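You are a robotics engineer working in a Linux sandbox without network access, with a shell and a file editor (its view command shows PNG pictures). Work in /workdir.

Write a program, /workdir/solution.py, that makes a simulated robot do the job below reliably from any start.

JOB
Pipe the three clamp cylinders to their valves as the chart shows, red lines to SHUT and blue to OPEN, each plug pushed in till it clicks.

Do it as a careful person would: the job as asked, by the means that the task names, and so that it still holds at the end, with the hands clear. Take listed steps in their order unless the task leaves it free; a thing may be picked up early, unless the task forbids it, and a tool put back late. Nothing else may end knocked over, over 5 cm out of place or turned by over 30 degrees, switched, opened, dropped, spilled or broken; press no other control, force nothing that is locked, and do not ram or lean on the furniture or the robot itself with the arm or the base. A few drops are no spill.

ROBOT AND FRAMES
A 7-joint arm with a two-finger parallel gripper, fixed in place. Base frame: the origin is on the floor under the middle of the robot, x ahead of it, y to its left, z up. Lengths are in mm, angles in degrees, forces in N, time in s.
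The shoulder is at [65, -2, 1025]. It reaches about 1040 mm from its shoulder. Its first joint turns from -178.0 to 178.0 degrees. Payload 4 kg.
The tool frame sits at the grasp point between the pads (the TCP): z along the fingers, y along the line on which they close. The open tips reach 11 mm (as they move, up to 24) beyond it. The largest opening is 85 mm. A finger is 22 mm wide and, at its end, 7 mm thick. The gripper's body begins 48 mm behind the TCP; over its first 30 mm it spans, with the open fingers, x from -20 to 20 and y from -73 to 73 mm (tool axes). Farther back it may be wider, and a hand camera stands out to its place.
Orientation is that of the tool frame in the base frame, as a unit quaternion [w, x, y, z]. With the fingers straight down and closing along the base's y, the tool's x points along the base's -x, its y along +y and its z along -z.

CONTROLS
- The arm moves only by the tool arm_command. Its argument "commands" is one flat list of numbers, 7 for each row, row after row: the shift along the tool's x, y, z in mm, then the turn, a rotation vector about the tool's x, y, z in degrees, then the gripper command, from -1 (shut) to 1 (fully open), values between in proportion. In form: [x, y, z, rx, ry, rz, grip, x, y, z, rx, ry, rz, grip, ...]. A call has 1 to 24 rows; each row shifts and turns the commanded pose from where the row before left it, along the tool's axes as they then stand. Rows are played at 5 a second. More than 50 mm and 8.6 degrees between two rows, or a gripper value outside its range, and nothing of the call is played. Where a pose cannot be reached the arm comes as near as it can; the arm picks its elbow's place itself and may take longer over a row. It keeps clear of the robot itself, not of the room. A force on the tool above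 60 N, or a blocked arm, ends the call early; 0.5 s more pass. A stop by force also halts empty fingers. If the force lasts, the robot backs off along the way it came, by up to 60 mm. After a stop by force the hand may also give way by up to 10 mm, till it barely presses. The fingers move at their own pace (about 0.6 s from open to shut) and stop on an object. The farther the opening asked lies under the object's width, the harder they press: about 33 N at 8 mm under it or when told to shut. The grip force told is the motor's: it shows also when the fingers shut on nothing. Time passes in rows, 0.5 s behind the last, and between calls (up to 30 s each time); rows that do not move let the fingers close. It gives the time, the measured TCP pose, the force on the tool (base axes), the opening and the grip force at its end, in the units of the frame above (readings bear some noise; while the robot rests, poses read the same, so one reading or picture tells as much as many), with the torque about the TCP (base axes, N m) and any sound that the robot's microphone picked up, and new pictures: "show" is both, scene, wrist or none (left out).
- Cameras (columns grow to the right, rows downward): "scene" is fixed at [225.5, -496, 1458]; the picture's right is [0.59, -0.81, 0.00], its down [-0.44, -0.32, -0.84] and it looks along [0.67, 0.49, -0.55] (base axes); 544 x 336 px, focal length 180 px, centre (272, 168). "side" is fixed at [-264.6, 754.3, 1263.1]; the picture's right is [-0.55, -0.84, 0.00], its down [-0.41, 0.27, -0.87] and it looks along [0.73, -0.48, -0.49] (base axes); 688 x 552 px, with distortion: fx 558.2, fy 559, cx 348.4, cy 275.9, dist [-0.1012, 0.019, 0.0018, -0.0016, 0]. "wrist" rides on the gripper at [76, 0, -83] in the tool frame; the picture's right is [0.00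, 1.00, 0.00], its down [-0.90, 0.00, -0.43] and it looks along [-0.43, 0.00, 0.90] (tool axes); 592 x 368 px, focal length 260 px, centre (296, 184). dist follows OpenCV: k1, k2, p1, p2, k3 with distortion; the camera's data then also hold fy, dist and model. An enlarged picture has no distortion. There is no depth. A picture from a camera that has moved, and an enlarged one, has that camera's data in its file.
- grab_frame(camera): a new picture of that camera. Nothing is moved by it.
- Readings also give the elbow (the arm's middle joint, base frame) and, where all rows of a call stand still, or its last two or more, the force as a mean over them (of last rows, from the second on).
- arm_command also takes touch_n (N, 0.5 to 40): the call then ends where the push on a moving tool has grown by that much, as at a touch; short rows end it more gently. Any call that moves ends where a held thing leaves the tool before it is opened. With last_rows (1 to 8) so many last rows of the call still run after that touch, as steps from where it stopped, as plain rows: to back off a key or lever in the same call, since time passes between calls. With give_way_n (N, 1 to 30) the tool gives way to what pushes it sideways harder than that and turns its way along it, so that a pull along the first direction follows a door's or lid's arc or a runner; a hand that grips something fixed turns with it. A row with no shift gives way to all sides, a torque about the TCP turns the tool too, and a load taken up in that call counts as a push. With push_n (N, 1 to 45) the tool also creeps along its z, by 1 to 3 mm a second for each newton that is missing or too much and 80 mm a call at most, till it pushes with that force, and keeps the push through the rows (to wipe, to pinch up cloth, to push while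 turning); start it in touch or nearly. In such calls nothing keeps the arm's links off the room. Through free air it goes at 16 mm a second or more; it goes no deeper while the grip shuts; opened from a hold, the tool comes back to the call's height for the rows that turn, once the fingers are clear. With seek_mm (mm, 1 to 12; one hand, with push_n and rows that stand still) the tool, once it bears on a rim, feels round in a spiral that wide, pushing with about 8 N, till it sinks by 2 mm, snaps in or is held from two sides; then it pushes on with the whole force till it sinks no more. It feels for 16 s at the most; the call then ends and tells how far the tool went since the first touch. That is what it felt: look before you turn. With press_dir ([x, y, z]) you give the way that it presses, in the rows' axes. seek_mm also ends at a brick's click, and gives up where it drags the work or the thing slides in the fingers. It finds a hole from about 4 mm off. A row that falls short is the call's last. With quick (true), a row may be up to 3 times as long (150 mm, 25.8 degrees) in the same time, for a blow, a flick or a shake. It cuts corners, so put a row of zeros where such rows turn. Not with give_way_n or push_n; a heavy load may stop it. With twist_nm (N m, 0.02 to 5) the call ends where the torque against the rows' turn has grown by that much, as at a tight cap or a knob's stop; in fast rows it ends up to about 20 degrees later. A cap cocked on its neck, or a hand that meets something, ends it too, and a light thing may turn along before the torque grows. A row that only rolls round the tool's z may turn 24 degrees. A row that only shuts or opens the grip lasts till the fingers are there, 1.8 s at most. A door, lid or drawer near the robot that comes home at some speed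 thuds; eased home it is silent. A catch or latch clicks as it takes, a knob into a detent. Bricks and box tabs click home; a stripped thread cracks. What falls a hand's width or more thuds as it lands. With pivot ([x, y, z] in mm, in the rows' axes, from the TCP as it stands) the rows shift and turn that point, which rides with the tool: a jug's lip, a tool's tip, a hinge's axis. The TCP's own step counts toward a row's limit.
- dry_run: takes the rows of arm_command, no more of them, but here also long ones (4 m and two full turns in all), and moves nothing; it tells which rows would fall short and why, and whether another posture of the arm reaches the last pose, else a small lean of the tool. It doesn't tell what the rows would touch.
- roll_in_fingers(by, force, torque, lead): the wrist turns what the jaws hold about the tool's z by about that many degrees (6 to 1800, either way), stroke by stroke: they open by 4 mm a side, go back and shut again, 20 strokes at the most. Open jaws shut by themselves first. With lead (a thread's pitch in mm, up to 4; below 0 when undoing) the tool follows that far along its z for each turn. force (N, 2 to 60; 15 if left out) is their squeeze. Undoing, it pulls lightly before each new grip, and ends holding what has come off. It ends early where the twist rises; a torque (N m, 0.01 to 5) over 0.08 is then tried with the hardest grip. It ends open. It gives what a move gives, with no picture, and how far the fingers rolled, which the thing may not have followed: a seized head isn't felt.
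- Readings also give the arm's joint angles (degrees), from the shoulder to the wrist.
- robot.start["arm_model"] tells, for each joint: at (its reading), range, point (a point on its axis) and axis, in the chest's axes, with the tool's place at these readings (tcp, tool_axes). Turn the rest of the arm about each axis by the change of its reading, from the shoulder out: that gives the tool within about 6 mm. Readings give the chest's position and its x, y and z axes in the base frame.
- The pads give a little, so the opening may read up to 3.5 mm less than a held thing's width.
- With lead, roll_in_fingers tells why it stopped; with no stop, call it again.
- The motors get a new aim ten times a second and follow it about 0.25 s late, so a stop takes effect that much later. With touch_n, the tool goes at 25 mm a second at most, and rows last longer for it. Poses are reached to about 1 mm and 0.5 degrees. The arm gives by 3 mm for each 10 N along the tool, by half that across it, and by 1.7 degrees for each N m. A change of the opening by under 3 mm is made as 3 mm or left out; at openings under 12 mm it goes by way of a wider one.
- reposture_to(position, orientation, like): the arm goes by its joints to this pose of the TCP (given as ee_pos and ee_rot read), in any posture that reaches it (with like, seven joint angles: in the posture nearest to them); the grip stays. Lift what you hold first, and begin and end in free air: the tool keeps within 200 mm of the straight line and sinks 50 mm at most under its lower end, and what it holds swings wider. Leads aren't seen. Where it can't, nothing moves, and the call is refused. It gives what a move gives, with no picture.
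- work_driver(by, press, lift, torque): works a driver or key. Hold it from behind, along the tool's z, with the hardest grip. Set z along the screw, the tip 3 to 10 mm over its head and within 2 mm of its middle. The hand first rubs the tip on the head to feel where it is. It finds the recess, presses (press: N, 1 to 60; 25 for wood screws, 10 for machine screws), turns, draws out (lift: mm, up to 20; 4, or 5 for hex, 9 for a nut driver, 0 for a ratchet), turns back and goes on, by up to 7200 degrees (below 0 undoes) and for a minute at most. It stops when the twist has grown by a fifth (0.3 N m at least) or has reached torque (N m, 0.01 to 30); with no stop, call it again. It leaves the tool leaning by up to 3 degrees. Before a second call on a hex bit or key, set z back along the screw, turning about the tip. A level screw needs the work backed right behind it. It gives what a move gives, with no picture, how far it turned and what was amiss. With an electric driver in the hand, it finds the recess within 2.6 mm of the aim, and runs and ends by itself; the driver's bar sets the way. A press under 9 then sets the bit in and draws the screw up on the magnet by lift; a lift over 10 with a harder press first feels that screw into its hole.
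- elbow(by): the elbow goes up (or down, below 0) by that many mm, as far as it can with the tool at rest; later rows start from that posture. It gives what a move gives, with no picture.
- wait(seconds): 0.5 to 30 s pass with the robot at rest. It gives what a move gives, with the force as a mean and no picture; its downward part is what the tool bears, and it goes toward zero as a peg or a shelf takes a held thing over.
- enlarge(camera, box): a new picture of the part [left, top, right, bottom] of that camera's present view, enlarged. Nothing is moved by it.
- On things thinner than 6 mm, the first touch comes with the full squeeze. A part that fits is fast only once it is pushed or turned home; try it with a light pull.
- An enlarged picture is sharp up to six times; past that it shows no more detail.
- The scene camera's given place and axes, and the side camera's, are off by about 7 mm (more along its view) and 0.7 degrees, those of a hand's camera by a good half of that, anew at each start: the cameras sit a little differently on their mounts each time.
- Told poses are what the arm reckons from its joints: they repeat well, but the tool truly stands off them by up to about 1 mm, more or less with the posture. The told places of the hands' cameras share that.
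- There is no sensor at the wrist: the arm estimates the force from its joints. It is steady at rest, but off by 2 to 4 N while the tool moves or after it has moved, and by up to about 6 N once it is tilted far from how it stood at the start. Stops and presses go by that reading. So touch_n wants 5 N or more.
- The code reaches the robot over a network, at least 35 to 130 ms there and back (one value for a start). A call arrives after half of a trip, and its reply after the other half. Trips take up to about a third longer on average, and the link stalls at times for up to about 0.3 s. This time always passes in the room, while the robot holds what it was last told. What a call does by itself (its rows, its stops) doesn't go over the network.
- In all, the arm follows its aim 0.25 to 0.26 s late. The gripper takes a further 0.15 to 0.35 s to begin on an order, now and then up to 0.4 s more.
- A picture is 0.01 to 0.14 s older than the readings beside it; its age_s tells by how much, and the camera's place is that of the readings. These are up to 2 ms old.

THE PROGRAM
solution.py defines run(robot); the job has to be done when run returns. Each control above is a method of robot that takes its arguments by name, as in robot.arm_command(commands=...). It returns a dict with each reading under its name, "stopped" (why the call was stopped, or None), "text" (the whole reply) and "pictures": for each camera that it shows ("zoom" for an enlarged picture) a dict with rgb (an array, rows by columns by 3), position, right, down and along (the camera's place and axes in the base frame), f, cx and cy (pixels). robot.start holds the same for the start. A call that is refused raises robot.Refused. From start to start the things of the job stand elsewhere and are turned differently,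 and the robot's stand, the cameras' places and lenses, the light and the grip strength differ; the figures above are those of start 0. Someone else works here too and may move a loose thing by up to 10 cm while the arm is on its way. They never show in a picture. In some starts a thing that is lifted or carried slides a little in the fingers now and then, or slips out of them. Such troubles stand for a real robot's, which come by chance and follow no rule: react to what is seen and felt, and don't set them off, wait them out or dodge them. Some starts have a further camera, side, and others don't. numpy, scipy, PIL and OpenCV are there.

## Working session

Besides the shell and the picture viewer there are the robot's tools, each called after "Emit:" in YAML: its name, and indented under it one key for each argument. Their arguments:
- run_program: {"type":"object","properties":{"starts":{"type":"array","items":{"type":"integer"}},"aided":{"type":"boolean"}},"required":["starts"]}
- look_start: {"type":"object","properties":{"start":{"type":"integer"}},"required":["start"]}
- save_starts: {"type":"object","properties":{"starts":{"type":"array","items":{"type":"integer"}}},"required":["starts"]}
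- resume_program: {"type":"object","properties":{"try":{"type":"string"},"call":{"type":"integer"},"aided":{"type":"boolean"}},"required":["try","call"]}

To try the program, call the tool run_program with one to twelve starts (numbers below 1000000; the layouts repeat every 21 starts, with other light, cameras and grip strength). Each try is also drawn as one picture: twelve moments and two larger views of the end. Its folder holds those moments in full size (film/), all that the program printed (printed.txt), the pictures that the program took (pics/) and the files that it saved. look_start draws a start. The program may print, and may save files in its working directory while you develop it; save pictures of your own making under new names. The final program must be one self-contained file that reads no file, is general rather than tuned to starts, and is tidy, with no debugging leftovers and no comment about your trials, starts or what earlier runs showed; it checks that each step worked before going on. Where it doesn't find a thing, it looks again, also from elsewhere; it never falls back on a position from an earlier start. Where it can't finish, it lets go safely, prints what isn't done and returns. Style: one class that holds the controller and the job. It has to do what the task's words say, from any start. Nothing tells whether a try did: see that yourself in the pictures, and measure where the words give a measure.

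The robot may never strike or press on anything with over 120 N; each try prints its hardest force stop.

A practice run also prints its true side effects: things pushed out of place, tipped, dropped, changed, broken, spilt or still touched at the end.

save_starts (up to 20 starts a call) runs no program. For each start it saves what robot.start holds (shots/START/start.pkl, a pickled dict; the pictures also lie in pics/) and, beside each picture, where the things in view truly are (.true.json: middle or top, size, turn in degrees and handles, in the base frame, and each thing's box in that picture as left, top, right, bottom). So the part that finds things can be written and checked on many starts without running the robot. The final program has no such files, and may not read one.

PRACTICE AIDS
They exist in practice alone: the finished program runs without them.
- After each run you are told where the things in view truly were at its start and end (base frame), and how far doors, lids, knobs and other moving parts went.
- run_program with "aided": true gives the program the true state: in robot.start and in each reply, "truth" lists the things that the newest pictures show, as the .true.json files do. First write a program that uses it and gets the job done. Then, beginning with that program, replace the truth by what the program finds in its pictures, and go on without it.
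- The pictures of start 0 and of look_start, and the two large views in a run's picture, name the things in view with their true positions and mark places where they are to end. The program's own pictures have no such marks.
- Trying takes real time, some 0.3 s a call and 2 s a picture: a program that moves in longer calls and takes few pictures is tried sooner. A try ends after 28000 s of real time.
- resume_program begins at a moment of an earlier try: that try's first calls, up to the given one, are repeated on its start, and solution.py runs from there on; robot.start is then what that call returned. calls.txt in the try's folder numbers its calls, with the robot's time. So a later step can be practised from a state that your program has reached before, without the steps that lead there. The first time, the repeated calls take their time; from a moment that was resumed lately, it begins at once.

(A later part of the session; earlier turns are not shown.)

```bash
cd /workdir; cat dev/parts/30_ports.py dev/parts/50_plan.py
```

```text
    # ------------------------------------------------------------------ the ports

    def red_points(self, view):
        """Points of the bench that show red in a view."""
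        rows, columns = np.nonzero(view.tints[..., 0] > 0.35)
        points = self.on_level(view, np.column_stack([columns, rows]).astype(float), self.bench)
        return points[np.linalg.norm(points - self.shoulder, axis=1) < 1100]

    def balance_colours(self, view):
        """Take the colour around the red lines as the bench's."""
        red = (view.tints[..., 0] > 0.35).astype(np.uint8)
        around = cv2.dilate(red, disc(9)) > cv2.dilate(red, disc(4))
        if around.sum() > 1500:
            self.bench_colour = np.maximum(np.median(view.rgb[around], axis=0), 1.0)
            view.tints = tints(view.rgb, self.bench_colour)

    def collar_row(self, view):
        """The collars in a view from above: the six evenly spaced valve ports, then those in line with them."""
        count, _, stats, middles = cv2.connectedComponentsWithStats((view.tints[..., 2] > 0.4).astype(np.uint8))
        blobs = self.on_level(view, middles, self.bench + PORT_HEIGHT)
        areas = stats[:, cv2.CC_STAT_AREA] * (np.linalg.norm(blobs - view.place, axis=1) / view.f) ** 2
        keep = (areas > 45) & (areas < 700) & (np.arange(count) > 0)
        blobs, middles, areas = blobs[keep], middles[keep], areas[keep]
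        if len(blobs) < 6:
            return None
        tree, best = cKDTree(blobs), None
        for first, last in combinations(blobs, 2):
            pitch = np.linalg.norm(last - first) / 5
            if 0.6 < pitch / PORT_PITCH < 1.6:
                gaps, found = tree.query(np.linspace(first, last, 6))
                if gaps.max() < 0.12 * pitch and areas[found].min() > 0.5 * areas[found].max() \
                        and (best is None or gaps.sum() < best[0]):
                    best = gaps.sum(), found, pitch
        if best is None:
            return None
        _, found, pitch = best
        height = view.place[2] - (view.place[2] - self.bench - PORT_HEIGHT) * PORT_PITCH / pitch
        blobs = self.on_level(view, middles, height)
        right = unit(blobs[found[-1]] - blobs[found[0]])
        if np.cross(UP, right) @ (blobs[found[0]] - self.joint_points[0]) < 0:
            right, found = -right, found[::-1]
        along, aside = (blobs - blobs[found[-1]]) @ right, (blobs - blobs[found[-1]]) @ np.cross(UP, right)
        others = [i for i in np.argsort(along) if 50 < along[i] < 550 and abs(aside[i]) < 15 + 0.03 * along[i]
                  and areas[i] > 0.55 * np.median(areas[found])]
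        pairs = [(a, b) for a, b in combinations(others, 2)
                 if np.hypot(along[b] - along[a] - PORT_PITCH, aside[b] - aside[a]) < 5]
        return blobs[[*found, *(i for pair in pairs for i in pair)]]

    def find_jig(self):
        """Look down on the bench, first where red was seen and then all round, until twelve ports show."""
        base = self.joint_points[0]
        seen = np.vstack([self.red_points(self.view_of(self.robot.start["pictures"][name]))
                          for name in ("scene", "wrist") if name in self.robot.start["pictures"]])
        bearing = heading_of((np.median(seen, axis=0) if len(seen) > 20 else self.position) - base)
        height = self.shoulder[2] + 180
        self.travel((self.position + UP * max(0.0, height - 100 - self.position[2]), self.axes), opening=85.0)
        for turn in (0, 35, -35, 70, -70, 105, -105):
            heading = wrap(bearing + turn)
            place = base + ahead(heading) * 500
            for _ in range(4):
                position, axes = self.camera_pose(np.array([*place[:2], height]), heading)
                joints = self.posture(position, axes)
                if joints is None or not self.reposture(position, axes, joints):
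                    break
                view = self.look()
                self.balance_colours(view)
                row = self.collar_row(view)
                if row is None:
                    red = self.red_points(view)
                    if len(red) < 100 or np.linalg.norm(np.median(red, axis=0)[:2] - place[:2]) < 30:
                        break
                    place = np.median(red, axis=0)
                    continue
                heading = heading_of(row[-1] - row[0]) + 90
                self.bench = row[0, 2] - PORT_HEIGHT
                if len(row) == 12:
                    self.ports, self.heading = row, heading
                    return
                place = row[5] + ahead(heading - 90) * 80 - ahead(heading) * 170
        raise RuntimeError("the twelve ports were not found")

    def bore_in(self, view, port, reach):
        """The pixel of the bore that lies within reach of a place, or None."""
        scale, half = 0.25, int((reach + 9) * 4)
        right = ahead(self.heading - 90)
        corner = port + (UP - right) * half * scale
        rim = self.project(view, port + np.array([a * right + b * UP for a in (-8, 8) for b in (-8, 8)]))
        if rim.min() < 0 or np.any(rim > self.lens.size):
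            return None
        face = self.flatten(view, corner, right * scale, -UP * scale, (2 * half + 1,) * 2)
        red, green, blue = np.moveaxis(cv2.GaussianBlur(face, (0, 0), 1.5) / self.bench_colour, 2, 0)
        down, across = np.mgrid[-32:33, -32:33] * scale
        radius = np.hypot(down, across)

        def mean(image, mask):
            return cv2.matchTemplate(np.float32(image), np.float32(mask / mask.sum()), cv2.TM_CCORR)

        light, ring = np.log(red + 0.1), (radius > 4.7) & (radius < 6.8)
        contrasts = [mean(light, ring & (a > np.abs(b))) for a, b in
                     ((down, across), (-down, across), (across, down), (-across, down))] - mean(light, radius < 3.8)
        brass = mean((green - blue) / (green + blue + 0.2), (radius > 5) & (radius < 8) & (down < 0))
        match = np.where((contrasts.min(0) > 0.17) & (brass > 0), contrasts.mean(0), 0)
        if not match.any():
            return None
        rows, columns = np.indices(match.shape)
        near = np.hypot(rows - rows.flat[match.argmax()], columns - columns.flat[match.argmax()]) < 10
        weights = np.maximum(match - 0.9 * match.max(), 0) * near
        column, row = (32 + np.average(values, weights=weights) for values in (columns, rows))
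        return self.project(view, corner + (right * column - UP * row) * scale)

    def adjust(self, sightings):
        """Fit the bores' places and the camera's mount to (view, port, pixel) sightings; tell if they agree."""
        guess = self.ports.copy()

        def errors(values):
            mount, ports = values[:6], values[7:].reshape(12, 3)
            off_line = (ports - ports.mean(0)) @ np.column_stack([ahead(values[6]), UP])
            misses = [(self.project(view, ports[number], mount) - pixel)
                      * np.linalg.norm(ports[number] - view.place) / view.f / 0.3
                      for view, number, pixel in sightings]
            pitches = np.linalg.norm(np.diff(ports, axis=0), axis=1)[[0, 1, 2, 3, 4, 6, 8, 10]]
            return np.concatenate([*misses, mount[:3] / (3, 3, 6), mount[3:] / 0.4, (ports - guess).ravel() / 30,
                                   off_line.ravel() / 0.3, (pitches - PORT_PITCH) / 0.3])

        fit = least_squares(errors, np.r_[self.mount, self.heading, guess.ravel()], loss="soft_l1", f_scale=2.0)
        self.mount, self.heading, self.ports = fit.x[:6], fit.x[6], fit.x[7:].reshape(12, 3)
        self.bench = self.ports[:, 2].mean() - PORT_HEIGHT
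        return np.percentile(np.abs(fit.fun), 90) < 3

    def measure_ports(self):
        """See every bore from several sides; that also calibrates the camera."""
        views, sightings = [], []
        for lift, stations in ((0, ((3, 55), (3, 0), (3, -55), (9, -55), (9, 0), (9, 55))),
                               (30, ((9, 40), (9, -40), (3, -40), (3, 40)))):
            for middle, turn in stations:
                group = self.ports[middle - 3:middle + 3]
                place = group.mean(0) + UP * (270 + lift) - ahead(self.heading) * 150 \
                    + ahead(self.heading + 90) * 95 * np.sign(turn)
                for tilt in (TILT, TILT - 8) if turn else (27, 23, 19):
                    if self.fly(*self.camera_pose(place, self.heading + turn, tilt)):
                        views.append(self.look(group, 30))
                        break
            for reach in (15, 8, 4):
                sightings = [(view, number, self.bore_in(view, port, reach))
                             for view in views for number, port in enumerate(self.ports)]
                sightings = [sighting for sighting in sightings if sighting[2] is not None]
                agreed = self.adjust(sightings)
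            counts = np.bincount([number for _, number, _ in sightings], minlength=12)
            if agreed and counts[:6].sum() >= 9 and (counts[6::2] + counts[7::2]).min() >= 3:
                return
        raise RuntimeError("the ports could not be measured")


    # ------------------------------------------------------------------ choosing grips

    def way_up(self, grip):
        """The direction in which the hand comes to a grip and leaves it."""
        return UP * np.cos(np.radians(grip.lean)) - ahead(self.heading) * np.sin(np.radians(grip.lean))

    def hand_pose(self, grip, pose):
        """The tool pose of a grip on something that lies at an (x, y, z, heading) pose."""
        lean = Rotation.from_rotvec(ahead(self.heading - 90) * np.radians(grip.lean)).as_matrix()
        axes = lean @ tool_axes(pose[3] + grip.turn, grip.tilt)
        height = self.bench + grip.tips + np.abs(axes[2, :2]) @ [FINGER_HALF, grip.opening / 2 + FINGER_THICK]
        middle = pose[:3] - ahead(pose[3]) * grip.back + axes[:, 2] * (height - pose[2]) / axes[2, 2]
        return middle - axes[:, 2] * FINGER_REACH, axes

    def jig_gap(self, position, axes, opening):
        """The least distance between the hand and the jig, its chart and the plugs in it."""
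        half = opening / 2
        outline = np.array([(-115, 45, 68), (-90, 40, 68), (-69, 20, 68), (-58, 20, 62), (-47, 20, half + 44),
                            (-37, 18, half + 38), (-27, 16, half + 32), (-20, 12, half + 13.5),
                            (12, FINGER_HALF, half + 13.5), (FINGER_REACH, FINGER_HALF, half + FINGER_THICK)])
        hand = np.vstack([grid([-x, 0, x], np.linspace(-y, y, 7), [z]) for z, x, y in (*outline, *spaced(outline, 20))]
                         + [grid([62, 82, 102], [-17, 0, 17], [-74, -115])])
        points = self.in_jig(position + hand @ axes.T)[:, None]
        spots = self.in_jig(self.ports)[:, 0]
        boxes = [(spots[0] - 36, spots[5] + 36, COLLAR, 0, 72), (spots[0] - 10, spots[5] + 10, COLLAR + 8, 0, 100),
                 (spots[0] - 62, spots[5] + 62, COLLAR + 12, 0, 12), (spots[0] - 60, spots[11] + 60, 90, 0, 265)]
        for middle in (spots[6::2] + spots[7::2]) / 2:
            boxes += [(middle - 37, middle + 37, COLLAR, 0, 101), (middle - 16, middle + 16, COLLAR + 22, 0, 142)]
        boxes += [(spot - 10, spot + 10, -40 if port in self.plugged else 0, PORT_HEIGHT - 10, PORT_HEIGHT + 10)
                  for port, spot in enumerate(spots)]
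        left, right, front, bottom, top = np.array(boxes).T
        outside = [np.maximum(left - points[..., 0], points[..., 0] - right), front - points[..., 1],
                   np.maximum(bottom - points[..., 2], points[..., 2] - top)]
        return np.linalg.norm(np.maximum(outside, 0), axis=0).min()

    def can_take(self, grip, pose, spare=1.0):
        """Whether the hand fits in beside the jig for a grip, the arm reaches it and it has not failed there."""
        position, axes = self.hand_pose(grip, pose)
        failures = sum(kind is grip and np.linalg.norm((place - pose)[:2]) < 12 for place, kind in self.mishaps)
        return failures < (2 if grip is FIRM else 1) and all(
            self.jig_gap(place, axes, grip.opening) > spare and self.posture(place, axes) is not None
            for place in position + np.outer([0, 20, 60], self.way_up(grip)))

    def bodies(self, plugs, but=None):
        """Points that cover the lying plugs."""
        outline = np.vstack([grid(np.arange(-22, 11, 4), [-7, 0, 7], [0]), grid([14, 19, 24], [-3, 3], [0])])
        poses = [plug.pose for plug in plugs if plug is not but]
        return placed(outline, poses).reshape(-1, 3) if poses else np.zeros((0, 3))

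    def without(self, view, hoses, plug):
        """Hose points of a view, less those that are a plug's own boot."""
        boot = grid(np.arange(-25, -8, 2), [0], [0])[:, None] + 6.75 * np.array(
            [[0, np.cos(angle), np.sin(angle)] for angle in np.radians(range(0, 360, 20))])
        outline = self.on_level(view, self.project(view, placed(boot.reshape(-1, 3), plug.pose)), self.bench + HOSE_AXIS + 1)
        return hoses[cKDTree(outline).query(hoses)[0] > 2.6]

    def suits(self, grip, plug, view, hoses, bodies):
        """Whether a plug, among these hoses and other plugs, can be taken with a grip."""
        def beside(points, extra):
            along, aside = relative(points, plug.pose).T
            return aside[(np.abs(along + grip.back) < 14) & (np.abs(aside) < grip.opening / 2 + 8 + extra)]

        def covered(along, up):
            spots = placed(grid(along, [0], [up]), plug.pose)
            return np.maximum(self.read(view, RED, spots), self.read(view, BLUE, spots)).max() > 0.5

        if plug.score == 0 or len(beside(bodies, 1)) or covered(np.arange(-6, 11), 7.5) \
                or (grip is FIRM and covered(np.arange(11, 25), 4.5)):
            return False
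        closing = self.hand_pose(grip, plug.pose)[1][:, 1]
        slope = closing[2] * (closing @ ahead(plug.pose[3] + 90))
        sides = np.sign(beside(self.without(view, hoses, plug), 0))
        tips = grip.tips + (grip.opening + FINGER_THICK) * np.maximum(sides * slope, 0)
        return np.sum(tips < 2 * HOSE_AXIS) < 4 and self.can_take(grip, plug.pose)

    def hold_on(self, scene, plug, grips):
        """A hold on a plug with the first of these grips that suits it, or None."""
        bodies = self.bodies(scene.plugs, plug)
        return next((Record(grip=grip, pose=plug.pose, plug=plug, colour=plug.colour) for grip in grips
                     if self.suits(grip, plug, scene.view, scene.hoses, bodies)), None)

    def holds_along(self, scene, task, chain, clutter):
        """The holds by which a line can be shifted, each with its link in the line's chain and a price."""
        for end, link, price in ((task.plug, 0, 0.0), (task.mate, len(chain) - 2, 6.0)):
            hold = self.hold_on(scene, end, LOOSE_GRIPS) if end.port is None else None
            if hold is not None:
                yield hold, link, price
        crowd, found = np.vstack([clutter, self.bodies(scene.plugs)]), 0
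        for link in range(2, len(chain) - (3 if task.mate.port is None else 7)):
            index = int((link - 0.5) / (len(chain) - 3) * (len(task.path) - 1))
            pose = np.array([*task.path[index], heading_of(task.path[index - 2] - task.path[index + 2])])
            along, aside = np.abs(relative(crowd, pose)).T
            own_along, own_aside = np.abs(relative(task.path, pose)).T
            if np.any((along < 15) & (aside < 17)) or np.any((own_along < 13) & (own_aside > 3.5) & (own_aside < 18)):
                continue
            grip = next((grip for grip in PINCHES if self.can_take(grip, pose)), None)
            if grip is not None and found < 4:
                found += 1
                yield Record(grip=grip, pose=pose, plug=None, colour=task.plug.colour), link, 2.0 + 0.7 * link

    def outcomes(self, chain, link, pose, moves, plugged):
        """Where a line's chain comes to rest after one link, held at a pose, has made each of the moves."""
        fixed, held = np.zeros((2, len(chain)))
        drag = np.r_[3.0, 3.0, np.ones(len(chain) - 4), 3.0, 3.0]
        if plugged:
            fixed[-2:], drag[-5:] = 1, 0.1
        held[link:link + 2] = 1
        lifted = np.where(np.abs(np.arange(len(chain)) - link - 0.5) < 2, 0.2, 1) * drag
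        gripped = relative(np.column_stack([chain[link:link + 2], [0, 0]]), pose)
        chains = np.tile(chain, (len(moves), 1, 1))
        anchors = chains.copy()
        for part in np.linspace(0.2, 1, 5):
            anchors[:, link:link + 2] = placed(np.column_stack([gripped, [0, 0]]), pose + moves * part)[..., :2]
            chains = relax(chains, anchors, held + fixed, lifted)
        for _ in range(2):
            chains = relax(chains, anchors, fixed, drag)
        return chains

    def best_move(self, scene, task, least_room):
        """The least upsetting shift of a line after which a plug should lie free for a firm grip, or None."""
        plug, mate, plugged = task.plug, task.mate, task.mate.port is not None
        hoses = self.without(scene.view, scene.hoses, plug)
        clutter = np.vstack([hoses[cKDTree(task.path[:, :2]).query(hoses[:, :2])[0] > 5.5],
                             self.bodies(scene.plugs, plug), *scene.loops.values(),
                             *(line.path for line in scene.lines if line is not task.line)])
        crowd = cKDTree(clutter[:, :2])
        chain = np.vstack([placed([[10, 0, 0]], plug.pose), spaced(task.path, 21), placed([[10, 0, 0]], mate.pose)])[:, :2]
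        failed = cKDTree([pose[:2] for pose in (*self.given_up, plug.pose)])
        options = []
        for hold, link, price in self.holds_along(scene, task, chain, clutter):
            moves = np.array([[*(ahead(way + length) * length), turn] for way in range(0, 360, 15)
                              for length in (25, 40, 58, 80, 110, 150) for turn in (0, -20, 20)])
            if plugged:
                hose = HOSE_LENGTH * (1 - max(link - 0.5, -1) / 20)
                moves = moves[np.linalg.norm((hold.pose + moves)[:, :2] - chain[-2], axis=1) < hose - 30]
                if not len(moves):
                    continue
            chains = self.outcomes(chain, link, hold.pose, moves, plugged)
            ways = chains[:, 0] - chains[:, 1]
            rests = np.column_stack([chains[:, 1] + ways * PLUG_HALF / np.linalg.norm(ways, axis=1, keepdims=True),
                                     np.full(len(moves), self.bench + PLUG_AXIS), np.degrees(np.arctan2(*ways.T[::-1]))])
            gaps = crowd.query(placed(grid([-24, -13, -2, 9, 22], [0], [0]), rests)[..., :2])[0] + [12, 0, 0, 0, 8]
            room = np.minimum(gaps.min(1), np.linalg.norm(chains[:, 4:] - rests[:, None, :2], axis=2).min(1) - 8)
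            travel = np.linalg.norm(chains - chain, axis=2)
            worth = np.minimum(room, 31) - price - 0.04 * travel[:, 0] - 0.12 * travel.mean(1) \
                - 0.03 * np.abs(moves[:, 3]) - 4 * (self.bending(chains) - self.bending(chain)) \
                - 10 * (failed.query(rests[:, :2])[0] < 22)
            options += [Record(worth=worth[k], hold=hold, step=moves[k], rest=rests[k]) for k in
                        np.flatnonzero((room > least_room) & (self.straying(chains) < self.straying(chain) + 8))]
        return next((move for move in sorted(options, key=lambda move: -move.worth)
                     if self.can_take(FIRM, move.rest, 10.0) and self.can_take(move.hold.grip, move.hold.pose + move.step)),
                    None)

    @staticmethod
    def bending(chains):
        """The sum of the squares of a chain's bends, in radians."""
        links = np.diff(chains, axis=-2)
        return np.sum(np.diff(np.unwrap(np.arctan2(links[..., 1], links[..., 0]))) ** 2, axis=-1)

    def straying(self, chains):
        """How far a chain reaches into the jig, or out of the part of the bench that is known to be there."""
        spots = (chains - self.ports[0, :2]) @ np.column_stack([ahead(self.heading - 90), ahead(self.heading)])[:2]
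        width = self.in_jig(self.ports[11])[0]
        inside = np.minimum(spots[..., 1] + 5, width / 2 + 45 - np.abs(spots[..., 0] - width / 2))
        outside = np.maximum(self.work_area[0] - spots, spots - self.work_area[1]).max(-1)
        return np.maximum(np.maximum(inside, outside), 0).max(-1)
```

```bash
cd /workdir; cat dev/parts/60_act.py dev/parts/70_job.py
```

```text
    # ------------------------------------------------------------------ handling

    def rise(self, height=170.0):
        """Take the TCP up to at least this height over the bench."""
        lift = max(5.0, self.bench + height - self.position[2])
        way = [self.within_reach(self.position + UP * lift * part, self.axes) for part in (0.5, 1)]
        self.travel(*((place, self.axes) for place in way), step=35)

    def hover(self, pose, grip, spot=(32.0, 0.0, 95.0)):
        """Come from above, turned for a grip, till a pose lies at about a spot of the tool's frame."""
        axes = tool_axes(pose[3] + grip.turn, grip.tilt)
        for lift in range(0, 200, 10):
            position = self.within_reach(pose[:3] - axes @ spot + UP * lift, axes)
            if self.jig_gap(position, axes, grip.opening) > 8:
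                above = self.within_reach(position + UP * max(0.0, self.bench + 190 - position[2]), axes)
                return self.travel(*self.swing(above, axes), (position, axes), step=45, opening=grip.opening)
        return False

    def touch_down(self, height, up=UP, doubt=4.0):
        """Sink until the fingertips touch, slowly near the height where the TCP should be then."""
        way = self.axes.T @ -up
        fast = max(1, int((self.position[2] - height - doubt) / up[2] / 4))
        rows = [[*(way * 4), 0, 0, 0]] * fast + [[*(way * 1.5), 0, 0, 0]] * int(doubt * 1.5 + 4)
        return not self.play(rows, touch_n=6)

    def feel_bench(self, scene):
        """Touch two bare spots of the bench, and correct all heights by what is felt."""
        spots = self.ports[0] + grid(np.arange(100, 420, 10), np.arange(-200, -70, 5), [-PORT_HEIGHT]) \
            @ np.array([ahead(self.heading - 90), ahead(self.heading), UP])
        room = cKDTree(np.vstack([scene.hoses, self.bodies(scene.plugs)])[:, :2]).query(spots[:, :2])[0]
        probe, errors = grip_of(0.0, None, tilt=TILT, back=-10.0), []
        for index in np.argsort(-room)[::15][:8]:
            pose = np.array([*spots[index], self.heading])
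            if not self.hover(pose, probe) \
                    or np.any(np.linalg.norm(relative(self.hoses_in(self.look(pose[:3], 45)), pose), axis=1) < 14):
                continue
            position, axes = self.hand_pose(probe, pose)
            if self.travel((position + UP * 40, axes), (position + UP * 15, axes)) and self.touch_down(position[2], UP, 9):
                errors.append(self.position[2] - position[2])
            self.rise()
            if len(errors) > 1 and np.diff(sorted(errors))[0] < 1.5:
                error = np.mean(sorted(errors)[:2])
                self.bench += error
                self.ports[:, 2] += error
                self.mount[:3] += (axes @ self.lens.axes).T @ UP * error
                return
        raise RuntimeError("the bench's height could not be felt")

    def close_look(self, scene, hold):
        """The exact pose of a hold, if a look from near by shows it still there and free, else None."""
        view = self.look(hold.pose[:3], 45)
        hoses = self.hoses_in(view)
        if hold.plug is not None:
            seen = self.fit_plug(view, hold.colour, hold.pose, (6, 3, 1.2, 0.5))
            free = seen.score > 0.9 and self.suits(hold.grip, seen, view, hoses, self.bodies(scene.plugs, hold.plug))
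            return seen.pose if free else None
        along, aside = relative(hoses, hold.pose).T
        aside = aside[(np.abs(along) < 13) & (np.abs(aside) < 20)]
        middle = np.median(aside) if len(aside) > 30 else np.inf
        if abs(middle) > 6 or np.sum((np.abs(aside - middle) > 6.5) & (np.abs(aside - middle) < 15)) > 7:
            return None
        return hold.pose + [*(ahead(hold.pose[3] + 90) * middle), 0]

    def lower(self, grip, pose):
        """Lower the open fingers about a pose; tell whether they came all the way down."""
        (position, axes), up = self.hand_pose(grip, pose), self.way_up(grip)
        high = self.within_reach(position + up * max(60.0, (self.position[2] - position[2]) / up[2]), axes)
        if not self.travel((high, axes), (position + up * 55, axes), (position + up * 24, axes)) \
                or not self.settle(position + up * 20, axes):
            return False
        if grip.tips:
            self.shift(UP * (position[2] - self.position[2]), step=3, touch_n=7)
            return self.position[2] < position[2] + 1.5
        self.touch_down(position[2], up)
        if not -4 < self.position[2] - position[2] < 2.6:
            return False
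        self.shift(up * (1.0 - grip.lean / 15))
        return True

    def let_go(self, grip):
        self.set_opening(grip.opening)
        self.shift(self.way_up(grip) * 45)

    def take(self, scene, hold):
        """Close the fingers on a hold; give its pose, or None with the fingers open again."""
        pose = self.close_look(scene, hold) if self.hover(hold.pose, hold.grip) else None
        if pose is not None:
            if self.lower(hold.grip, pose) and hold.grip.widths[0] < self.set_opening(0.0) < hold.grip.widths[1]:
                return pose
            self.let_go(hold.grip)
        self.mishaps.append((hold.pose, hold.grip))
        return None

    def lay_down(self, grip, pose):
        """Carry what is held, just over the other lines, to a pose on the bench and let it go, sooner if it snags."""
        (position, axes), up = self.hand_pose(grip, pose), self.way_up(grip)
        self.shift(up * max(2.0, position[2] + (12 if grip.lean else 20) - self.position[2]))
        over = np.array([*position[:2], max(self.position[2], position[2] + 20)])
        self.travel(*self.swing(over, axes), (position + UP * 13, axes), step=20, touch_n=SNAG)
        self.shift(UP * (position[2] + (0.5 if grip.tips else 2.5) - self.position[2]), step=3, touch_n=7)
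        self.let_go(grip)

    def shift_line(self, scene, task, move):
        """Shift a line so that a task's plug comes to lie free."""
        pose = self.take(scene, move.hold)
        if pose is not None:
            self.given_up.append(task.plug.pose)
            self.lay_down(move.hold.grip, pose + move.step)
            self.labels.append((Record(colour=task.plug.colour, pose=move.rest), self.label_of(task.plug)))

    def nose_in_hand(self):
        """The tip of the held plug's nose in the tool's frame, taking the plug to be level."""
        tip = self.position + self.axes @ HELD_NOSE
        forward, left = self.axes @ HELD_AXIS, -self.axes[:, 1]
        view = self.look(tip - forward * 16, 24)
        alongs, asides = np.arange(-22, 12, 0.1), np.arange(-7, 7.01, 0.25)
        brass = self.read(view, BRASS, tip + alongs[:, None, None] * forward + asides[:, None] * left) > 0.4
        runs = np.flatnonzero(np.diff(np.r_[False, brass.sum(1) > 10, False])).reshape(-1, 2)
        for first, last in runs:
            if 40 < last - first < 200:
                aside = np.mean(np.broadcast_to(asides, brass.shape)[first:last][brass[first:last]])
                return HELD_NOSE + HELD_AXIS * alongs[last - 1] - [0, aside / 2, 0]
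        return HELD_NOSE

    def carry(self, port, mate):
        """Lift the held plug and bring it before a port, so that its hose bows away from the jig."""
        forward, axes = ahead(self.heading), tool_axes(self.heading, TILT)
        goal = self.ports[port] - forward * 22 - axes @ HELD_NOSE
        start = self.position
        toward = unit((mate.pose[:3] - start) * [1, 1, 0])
        lifted = start + UP * 65 + toward * 15
        clear = lifted - forward * max(0.0, self.in_jig(lifted)[1] + 120)
        before = goal - forward * 45 + UP * 32
        turning = self.swing(clear + (before - clear) * 0.35, axes)
        return self.travel((start + UP * 25, self.axes), (lifted, self.axes), *turning, (before, axes),
                           (goal - forward * 12 + UP * 6, axes), (goal, axes), step=25)

    def holding(self):
        return self.opening == 0 and self.reply["grip_width"] > 9

    def enter(self, port, nose):
        """Put the held plug's nose into a port, feeling about for the bore; tell whether it is in."""
        forward, left, axes = ahead(self.heading), ahead(self.heading + 90), tool_axes(self.heading, TILT)
        self.clicked = False
        for aside, up in ((0, 0), (0, 2.2), (0, -2.2), (2.2, 0), (-2.2, 0), (0, 4.2), (0, -4.2)):
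            mouth = self.ports[port] + left * aside + UP * up - axes @ nose
            if not self.settle(mouth - forward * 4, axes) or not self.holding():
                return False
            self.shift(forward * 24, step=2, still=0, touch_n=11)
            depth = (self.position - mouth) @ forward
            if depth > 5:
                return self.holding()
            self.shift(-forward * (depth + 5))
        return False

    def press(self, force):
        """Push the gripped plug on, up to a force.  The rows rise and tilt by as much as the wrist gives."""
        row = np.r_[self.axes.T @ (2.0 * ahead(self.heading) + 0.48 * UP), self.axes.T @ ahead(self.heading - 90) * 0.2]
        count = int(5 + force / 3)
        if self.play([row] * count, touch_n=force):
            self.play([-row] * (count - 3))

    def push_home(self, port):
        """Push the gripped plug till it clicks, then once more to its stop, and let go."""
        for force in (24, 28):
            if not self.clicked:
                self.press(force)
        if self.clicked:
            self.press(20)
            self.latched.add(port)
        self.set_opening(FIRM.opening)
        self.shift(-self.axes[:, 2] * 50)

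    def standing_out(self, port):
        """How much farther than a seated plug the one in a port stands out, or None if none is seen there."""
        plug = self.seated_plug(port)
        view = self.look(plug.pose[:3], 35)
        alongs = np.arange(-32, -3, 0.1)
        boot = self.read(view, plug.colour, placed(grid(alongs, [-3.5, 0, 3.5], [5.8]), plug.pose)).reshape(-1, 3)
        runs = np.flatnonzero(np.diff(np.r_[False, boot.mean(1) > 0.6, False])).reshape(-1, 2)
        return next((-BOOT - alongs[last - 1] for first, last in runs[::-1] if last - first > 50), None)

    def secure(self, port):
        """From over a port, see that its plug has clicked and is home; else grip it again and push."""
        axes = tool_axes(self.heading, TILT)
        for _ in range(3):
            out = self.standing_out(port)
            if out is not None and out > 2.5:
                self.latched.discard(port)
            if out is not None and port in self.latched:
                return
            self.clicked = False
            position = self.seated_plug(port).pose[:3] - ahead(self.heading) * (out or 0.0) - axes @ [4.0, 0.0, 18.8]
            if self.settle(position - axes[:, 2] * 22, axes) \
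                    and self.shift(position - self.position, step=4, touch_n=10) and self.set_opening(0.0) > 9:
                self.push_home(port)
                if port in self.latched:
                    return
            else:
                self.set_opening(FIRM.opening)
                self.travel((position - axes[:, 2] * 50, axes))
                if out is None:
                    self.plugged.discard(port)
                    self.latched.discard(port)
                    return

    def inspect(self, port):
        """Go over a port and make sure of its plug."""
        if self.hover(self.seated_plug(port).pose, FIRM, (2.0, 0.0, 71.0)):
            self.secure(port)
        self.rise()

    def plug_in(self, scene, task, hold):
        """Take a plug to its port and push it home; if it won't go in, lay it down again."""
        pose = self.take(scene, hold)
        if pose is None:
            return
        if self.carry(task.port, task.mate) and self.holding() and self.enter(task.port, self.nose_in_hand()):
            self.plugged.add(task.port)
            self.labels.append((self.seated_plug(task.port), self.label_of(task.plug)))
            self.push_home(task.port)
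            self.secure(task.port)
            return
        self.travel((self.position - ahead(self.heading) * 40 + UP * 30, self.axes))
        if self.holding():
            self.mishaps.append((pose, FIRM))
            self.lay_down(FIRM, pose)

    # ------------------------------------------------------------------ the job

    def hooking(self, scene, line, plug, port):
        """How far a line that lies under the piped ones would be hooked round them by taking a plug to a port."""
        spots, widths = self.in_jig(self.ports)[:, 0], [0.0]
        for pair, loop in scene.loops.items():
            inside = [cv2.pointPolygonTest(np.float32(loop[:, :2]), (float(x), float(y)), False) > 0
                      for x, y, _ in (plug.pose[:3], *line.path[::4])]
            if pair < port < pair + 6 and any(inside) and not inside[0]:
                widths.append(40 + abs(spots[port] - spots[pair + 6 * (port > 5)]))
        return max(widths)

    def port_for(self, scene, line, plug, mate):
        """The port for a loose line's first plug that drags, hooks and covers the least, with a price."""
        side = 6 * (self.in_jig(plug.pose[:3])[0] > self.in_jig(mate.pose[:3])[0])
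        others = np.array([other.pose[:3] for other in scene.plugs if other is not plug and other is not mate])
        angles, choices = np.linspace(0, np.pi, 60)[:, None], []
        for pair, (_, _, colour) in enumerate(CHART):
            if colour == plug.colour and not {pair, pair + 6} & self.plugged:
                half = (self.ports[pair + 6] - self.ports[pair]) / 2
                depth = np.sqrt(2 * (HOSE_LENGTH / np.pi) ** 2 - half @ half)
                loop = self.ports[pair] + half * (1 - np.cos(angles)) - ahead(self.heading) * (30 + depth * np.sin(angles))
                gaps = cKDTree(loop[:, :2]).query(others.reshape(-1, 3)[:, :2])[0]
                slack = HOSE_LENGTH - np.linalg.norm(self.ports[pair + side] - mate.pose[:3])
                hooks = self.hooking(scene, line, plug, pair + side) + 0.2 * self.hooking(scene, line, mate, pair + 6 - side)
                skipped = np.ptp([pair, *scene.loops]) - len(scene.loops)
                choices.append((np.maximum(50 - gaps, 0).sum() + max(-0.3 * slack, 0.15 * (slack - 90), 0)
                                + hooks + 12 * skipped, pair + side))
        return min(choices, default=(0.0, None))

    def under_ports(self, plug):
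        """Whether a plug lies so near the ports that plugs in them would shut it in."""
        right, forward, _ = self.in_jig(plug.pose[:3])
        return forward > -55 and -50 < right < self.in_jig(self.ports[11])[0] + 50

    def tasks_in(self, scene):
        """What may be done next: first finish a line, then begin an easy one, the nearer the jig the sooner."""
        firm = {id(plug): self.hold_on(scene, plug, [FIRM]) for plug in scene.plugs}
        begun = {CHART[port % 6][2] for port in self.plugged if (port + 6) % 12 not in self.plugged}
        tasks = []
        for line in scene.lines:
            for (plug, mate), path in ((line.ends, line.path), (line.ends[::-1], line.path[::-1])):
                if plug.port is not None or (mate.port is None and line.margin == 0 and plug.score < 1.2):
                    continue
                if mate.port is not None:
                    price, port = -1000.0, (mate.port + 6) % 12
                else:
                    price, port = self.port_for(scene, line, plug, mate)
                    price += 20 * (firm.get(id(mate)) is None) + 500 * (plug.colour in begun) + 300 * (line.margin == 0)
                hold = firm.get(id(plug)) if line.margin > SURE or plug.colour not in begun else None
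                price += 60 * (hold is None) - 150 * self.under_ports(plug) - 60 * self.under_ports(mate) \
                    - self.in_jig(path)[:, 1].mean()
                if port is not None:
                    tasks.append(Record(line=line, plug=plug, mate=mate, path=path, port=port, hold=hold, price=price))
        return sorted(tasks, key=lambda task: task.price)

    def work_on(self, scene):
        """Plug one plug in, or bring one to lie where it can be gripped; False if nothing can be tried."""
        tasks = self.tasks_in(scene)
        for least_room in (22.0, 0.0):
            for task in tasks:
                if task.hold is not None:
                    self.plug_in(scene, task, task.hold)
                    return True
                move = self.best_move(scene, task, least_room)
                if move is not None:
                    self.shift_line(scene, task, move)
                    return True
        return False

    def prepare(self):
        """Find and measure the jig, the bench and the part of it on which the lines lie."""
        self.find_jig()
        self.measure_ports()
        for station in range(len(SURVEY_STATIONS)):
            scene = self.survey(station)
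            ends = [end for line in scene.lines if line.margin > SURE for end in line.ends] if scene else []
            if len(ends) >= 6:
                spots = self.in_jig(np.vstack([self.ports, *(end.pose[:3] for end in ends)]))[:, :2]
                self.work_area = spots.min(0) - [5, 0], spots.max(0) + [60, 50]
                self.feel_bench(scene)
                return
        raise RuntimeError("the lines were not found")

    def pipe(self):
        """Work until all twelve plugs are in and a last round has shown each of them to be home."""
        idle = 0
        for _ in range(70):
            scene = self.survey(idle)
            lost = [port for port in scene.emptied if self.inspections[port] < 2] if scene else []
            for port in lost:
                self.inspections[port] += 1
                self.inspect(port)
            if lost:
                continue
            if len(self.plugged) == 12:
                for port in range(12):
                    self.inspect(port)
                if len(self.plugged) == 12:
                    return
            elif scene is not None and self.work_on(scene):
                idle = 0
                self.rise()
            else:
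                idle += 1
                self.mishaps = self.mishaps[:-1] if idle < len(SURVEY_STATIONS) else []
                if idle > 2 * len(SURVEY_STATIONS):
                    raise RuntimeError("no plug that is left can be seen and gripped")
        raise RuntimeError("too many tries failed")

    def withdraw(self):
        """Put down whatever is still held and take the hand well clear."""
        if self.holding():
            self.shift(UP * (self.bench + FINGER_REACH + 6 - self.position[2]), step=5, touch_n=7)
            self.set_opening(FIRM.opening)
        self.rise(300.0)

    def run(self):
        try:
            self.prepare()
            self.pipe()
        except (RuntimeError, self.robot.Refused) as reason:
            print(f"Stopped: {reason}.")
        finally:
            self.withdraw()
        for port, (valve, clamp, _) in enumerate(CHART):
            if not {port, port + 6} <= self.latched:
                print(f"Not done: {valve} to {clamp}.")


def run(robot):
    PipingJob(robot).run()
```

```bash
cd /workdir; cat dev/h_full.py dev/build.py dev/lg.sh dev/svs.py dev/lib2.py dev/ed.py; ls
```

```text
# ---- development harness
import pickle, time, traceback
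np.set_printoptions(suppress=True,precision=1,linewidth=250)
def run(robot):
    j=PipingJob(robot); log=open('log.txt','w',buffering=1); N=dict(call=0,depth=0,sv=0); ev=[]; acts=open('acts.pkl','wb')
    KNOWN={'stopped','text','clock','ee_pos','ee_rot','wrist_force','moment','grip_width','gripper_force','joint angles','elbow','chest position','chest axes','pictures','truth','mean force'}
    def say(*a): print(' '*N['depth'],*a,file=log)
    class Proxy:
        start=robot.start; Refused=robot.Refused
        def __getattr__(s,name):
            def f(**kw):
                N['call']+=1; r=getattr(robot,name)(**kw)
                if 'ee_pos' in r:
                    p=np.array(r['ee_pos']); q=j.in_jig(p) if j.ports is not None else p
                    F=np.array(r['wrist_force']); F=np.array([F@ahead(j.heading-90),F@ahead(j.heading),F[2]]) if j.ports is not None else F
                    extra=[x for x in r['text'].split('\n') if x.split(':')[0] not in KNOWN|{"joints allow a turn about the tool's z of"} and x!=r['stopped']]
                    st=(r['stopped'] or '').replace('stopped in ','').replace('the force on the tool changed by as much as','F')[:70].split(' was asked')[0]
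                    if r['stopped'] and ('touch_n' not in kw or kw['touch_n']==SNAG or 'left' in st): ev.append('<slip>' if 'left the' in st else '<'+st[-23:]+'>' if kw.get('touch_n') else '<'+st[7:30]+'>')
                    say(f"#{N['call']}",name[:4] if name[0]!='a' else len(kw['commands'])//7,kw.get('touch_n',''),q,'F',F.round(),'w',r['grip_width'],'t',round(r['clock']),'J',*np.round(r['joint angles']).astype(int)[[2,4,5,6]],st,' '.join(extra)[:140])
                elif 'truth' in r and j.ports is not None:
                    T=[t for t in r['truth'] if 'plug' in t['name']]
                    if T:
                        t=min(T,key=lambda t:np.linalg.norm(t['centre']-j.position))
                        if np.linalg.norm(t['centre']-j.position)<110: say(f"#{N['call']} truth",j.in_jig(np.array(t['centre'])),t['yaw'],t['tilt'],'in tool',j.axes.T@(t['centre']-j.position))
                return r
            return f
    j.robot=Proxy()
    def short(x):
        if isinstance(x,Record):
            if hasattr(x,'lines'): return ''
            if hasattr(x,'rgb'): return 'view'
            if hasattr(x,'widths'): return 'FIRM' if x is FIRM else f'g(t{x.tilt:.0f} l{x.lean:.0f} u{x.turn:.0f} o{x.opening:.0f})'
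            if hasattr(x,'line'): return f'task {short(x.plug)}->{x.port} m{x.line.margin:.0f}'
            if hasattr(x,'grip'): return f'{short(x.grip)}@{short(x.pose)}'
            if hasattr(x,'pose'): return f"{'RB'[x.colour]}{short(x.pose)}"+(f's{x.score:.2f}' if hasattr(x,'score') else f'p{x.port}')
            if hasattr(x,'step'): return f'move {short(x.hold)} to {short(x.hold.pose+x.step)} rest {short(x.rest)} w{x.worth:.0f}'
        if isinstance(x,np.ndarray):
            if x.shape==(4,): return str(np.r_[j.in_jig(x[:3])[:2],wrap(x[3]-j.heading)].round().astype(int))
            return str(x) if x.size<7 else '..'
        return f'{x:.1f}' if isinstance(x,float) else str(x)[:40]
    def wrapm(name,tag=None,quiet=False):
        f=getattr(j,name)
        def g(*a,**k):
            if not quiet: say('>',name,*[short(x) for x in a],f"(#{N['call']})")
            N['depth']+=1; c0=N['call']
            if name=='survey': pickle.dump({k:getattr(j,k) for k in ('mount','bench','ports','heading','bench_colour','plugged','latched','work_area','mishaps','given_up')},open(f"state{c0}.pkl",'wb'))
            try: r=f(*a,**k)
            finally: N['depth']-=1
            if r is not None or quiet: say('<',name,*([short(x) for x in a] if quiet else []),short(r))
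            if tag: ev.append(tag(a,r))
            if name=='survey' and r is not None:
                v=r.view; im=v.rgb[:,:,::-1].copy(); say('sv',N['sv'],'emptied',r.emptied)
                for l in r.lines:
                    cv2.polylines(im,[np.int32(j.project(v,l.path)*16)],False,(0,255,0),1,cv2.LINE_AA,4)
                    say('  line',short(l.ends[0]),short(l.ends[1]),f'm{l.margin:.0f} L{np.linalg.norm(np.diff(l.path,axis=0),axis=1).sum():.0f}')
                for q in r.loops.values(): cv2.polylines(im,[np.int32(j.project(v,q)*16)],False,(255,255,255),1,cv2.LINE_AA,4)
                for p in r.plugs: cv2.polylines(im,[np.int32(j.project(v,placed([[-24,-9,0],[24,-9,0],[30,0,0],[24,9,0],[-24,9,0]],p.pose))*16)],True,(0,255,255),1,cv2.LINE_AA,4)
                cv2.imwrite(f"sv{N['sv']:02d}_{c0}.jpg",im)
                pickle.dump(dict(view={k:x for k,x in vars(v).items() if k!='tints'},state=f'state{c0}.pkl'),open(f"sv{N['sv']:02d}.pkl",'wb')); N['sv']+=1
            return r
        setattr(j,name,g)
    for n in ('survey','feel_bench','carry','plug_in','lower','lay_down','measure_ports','shift_line','secure','inspect'): wrapm(n)
    for n in ('nose_in_hand','close_look'): wrapm(n,quiet=True)
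    wrapm('best_move',lambda a,r:'' if r else '?',True)
    kind=lambda g:'f' if g is FIRM else 'p' if g.opening<15 else f'l{g.lean:.0f}/{g.tilt:.0f}' if g.lean or g.tilt else 'l'
    wrapm('take',lambda a,r:kind(a[1].grip)+('u' if a[1].grip.turn else '')+('' if r is not None else '!'))
    wrapm('enter',lambda a,r:f'P{a[0]}'+('' if r else '!')); wrapm('push_home',lambda a,r:'' if j.clicked else 'NOCLICK')
    wrapm('standing_out',lambda a,r:'' if r is not None and r<1.6 else f'out{a[0]}:{short(r)}',True)
    try:
        if 'RESUME' in globals():
            vars(j).update(RESUME); j.prepare=lambda:None
        j.run()
    except Exception: print(traceback.format_exc()[-700:])
    print(' '.join(e for e in ev if e)); say('mount',j.mount,'bench',j.bench)
import sys,glob
src=''.join(open(f).read() for f in sorted(glob.glob('/workdir/dev/parts/*.py')))
open('/workdir/dev/clean.py','w').write(src)
if len(sys.argv)>1: src+='\n'+open(sys.argv[1]).read()
open('/workdir/solution.py','w').write(src)
# lg.sh run from to : condensed log between surveys
awk -v a="$2" -v b="$3" '/^ sv /{n=$2} n>=a && n<=b' runs/$1/log.txt | grep -E "^ sv|> (shift_line|plug_in|inspect)|None|left the|standing_out|limit|blocked|reach$4" | sed -E 's/ +/ /g; s/\[ /[/g; s/stops so far.*//' | cut -c1-175
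import sys,glob,cv2,numpy as np
sys.path.insert(0,'/workdir/dev')
from mont import mont
d=sys.argv[1]; ims=[]
for n in sys.argv[2:]:
    f=glob.glob(f'runs/{d}/sv{int(n):02d}_*.jpg')[0]; im=cv2.imread(f)[:340,60:940].copy()
    cv2.putText(im,f.split('/')[-1][:-4],(4,334),0,0.6,(0,255,255),1); ims.append(im)
cv2.imwrite('dev/v.png',mont(ims,2))
exec(open('dev/lib.py').read())
def restore(d,n):
    s=pickle.load(open(f'{d}/sv{n:02d}.pkl','rb')); st=pickle.load(open(f"{d}/{s['state']}",'rb'))
    j=job(int(d.split('start')[1])%21); st.pop('mishaps'); vars(j).update(st); v=Record(**s['view']); v.tints=tints(v.rgb,j.bench_colour); return j,v
def J(j,p): return np.r_[j.in_jig(p[:3])[:2],wrap(p[3]-j.heading)].round().astype(int)
def dry(j,v,draw=False):
    t=time.time(); sc=j.scene_in(v); t1=time.time()-t; out=[]
    if j.work_area is None or j.work_area[1][1]<0:
        spots=j.in_jig(np.vstack([j.ports,*(e.pose[:3] for e in sc.plugs)]))[:,:2]; j.work_area=spots.min(0)-[5,0],spots.max(0)+[60,50]
    j.plug_in=lambda s,k,h: out.append(f'PLUG {J(j,k.plug.pose)}->{k.port}')
    def sh(s,k,m): g=m.hold.grip; out.append(f'MOVE {J(j,k.plug.pose)} by {"plug" if m.hold.plug is k.plug else "mate" if m.hold.plug else "hose"+str(J(j,m.hold.pose))} l{g.lean:.0f} t{g.turn:.0f} rest {J(j,m.rest)} w{m.worth:.0f}')
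    j.shift_line=sh; j.work_on(sc)
    return f'{len(sc.plugs)} {sc.emptied} m{min([l.margin for l in sc.lines],default=0):.0f} {out} {t1:.1f} {time.time()-t-t1:.1f}',sc
LAY={D['s']:(D['ports'],D['heading']) for D in pickle.load(open('dev/portdata.pkl','rb'))}
for d in sorted(glob.glob('runs/*_start*')):
    s=int(d.split('start')[1])%21; f=glob.glob(d+'/state*.pkl')
    if f and s not in LAY: st=pickle.load(open(f[0],'rb')); LAY[s]=(st['ports'],st['heading'])
def layout(s):
    j=job(s); j.ports,j.heading=LAY[s]; j.ports=j.ports.copy(); j.ports[:,2]=780; j.bench=740
    P={}
    for f in glob.glob(f'shots/{s}/pics/*.true.json'):
        T=json.load(open(f)); T=T if isinstance(T,list) else T.get('things',T)
        for t in T:
            if 'plug' in t['name']: P[tuple(t['centre'])]=t
    poses=[]
    for c,t in P.items():
        q=j.in_jig(np.array(c)); h=t['yaw']+90
        out=ahead(j.heading-90)*(1 if q[0]>270 else -1)
        poses.append(np.array([*c,h if ahead(h)@out>0 else h+180]))
    return j,poses
def draw(j,sc):
    v=sc.view; im=v.rgb[:,:,::-1].copy()
    for q in sc.loops.values(): cv2.polylines(im,[np.int32(j.project(v,q)*16)],False,(255,255,255),1,cv2.LINE_AA,4)
    for l in sc.lines: cv2.polylines(im,[np.int32(j.project(v,l.path)*16)],False,(0,255,0),1,cv2.LINE_AA,4)
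    for p in sc.plugs: cv2.polylines(im,[np.int32(j.project(v,placed([[-24,-9,0],[24,-9,0],[30,0,0],[24,9,0],[-24,9,0]],p.pose))*16)],True,(0,255,255),1,cv2.LINE_AA,4)
    return im[:340,60:940]
def redo(*cases):
    ims=[]
    for d,n in cases:
        j,v=restore('runs/'+d,n); j.given_up=[]; t,sc=dry(j,v); print(d,n,t,[round(l.margin) for l in sc.lines]); ims.append(draw(j,sc))
    cv2.imwrite('dev/v.png',mont(ims,2))
def sub(path, old, new, count=1):
    path='/workdir/dev/parts/'+path if '/' not in path else path
    s=open(path).read()
    if old not in s: print('MISSING',path,old[:70]); return
    open(path,'w').write(s.replace(old,new,count))
def between(path,start,end,new):
    path='/workdir/dev/parts/'+path if '/' not in path else path
    s=open(path).read(); a=s.index(start); b=s.index(end,a+1) if end else len(s); open(path,'w').write(s[:a]+new+s[b:])
H,A,C,P,L,G,M,JB='00_head.py','10_arm.py','20_cam.py','30_ports.py','40_lines.py','50_plan.py','60_act.py','70_job.py'
dev
pics
runs
shots
solution.py
start0
```

```bash
cd /workdir; python3 dev/build.py dev/h_full.py; python3 -c "import solution"
```

```text
(no output)
```

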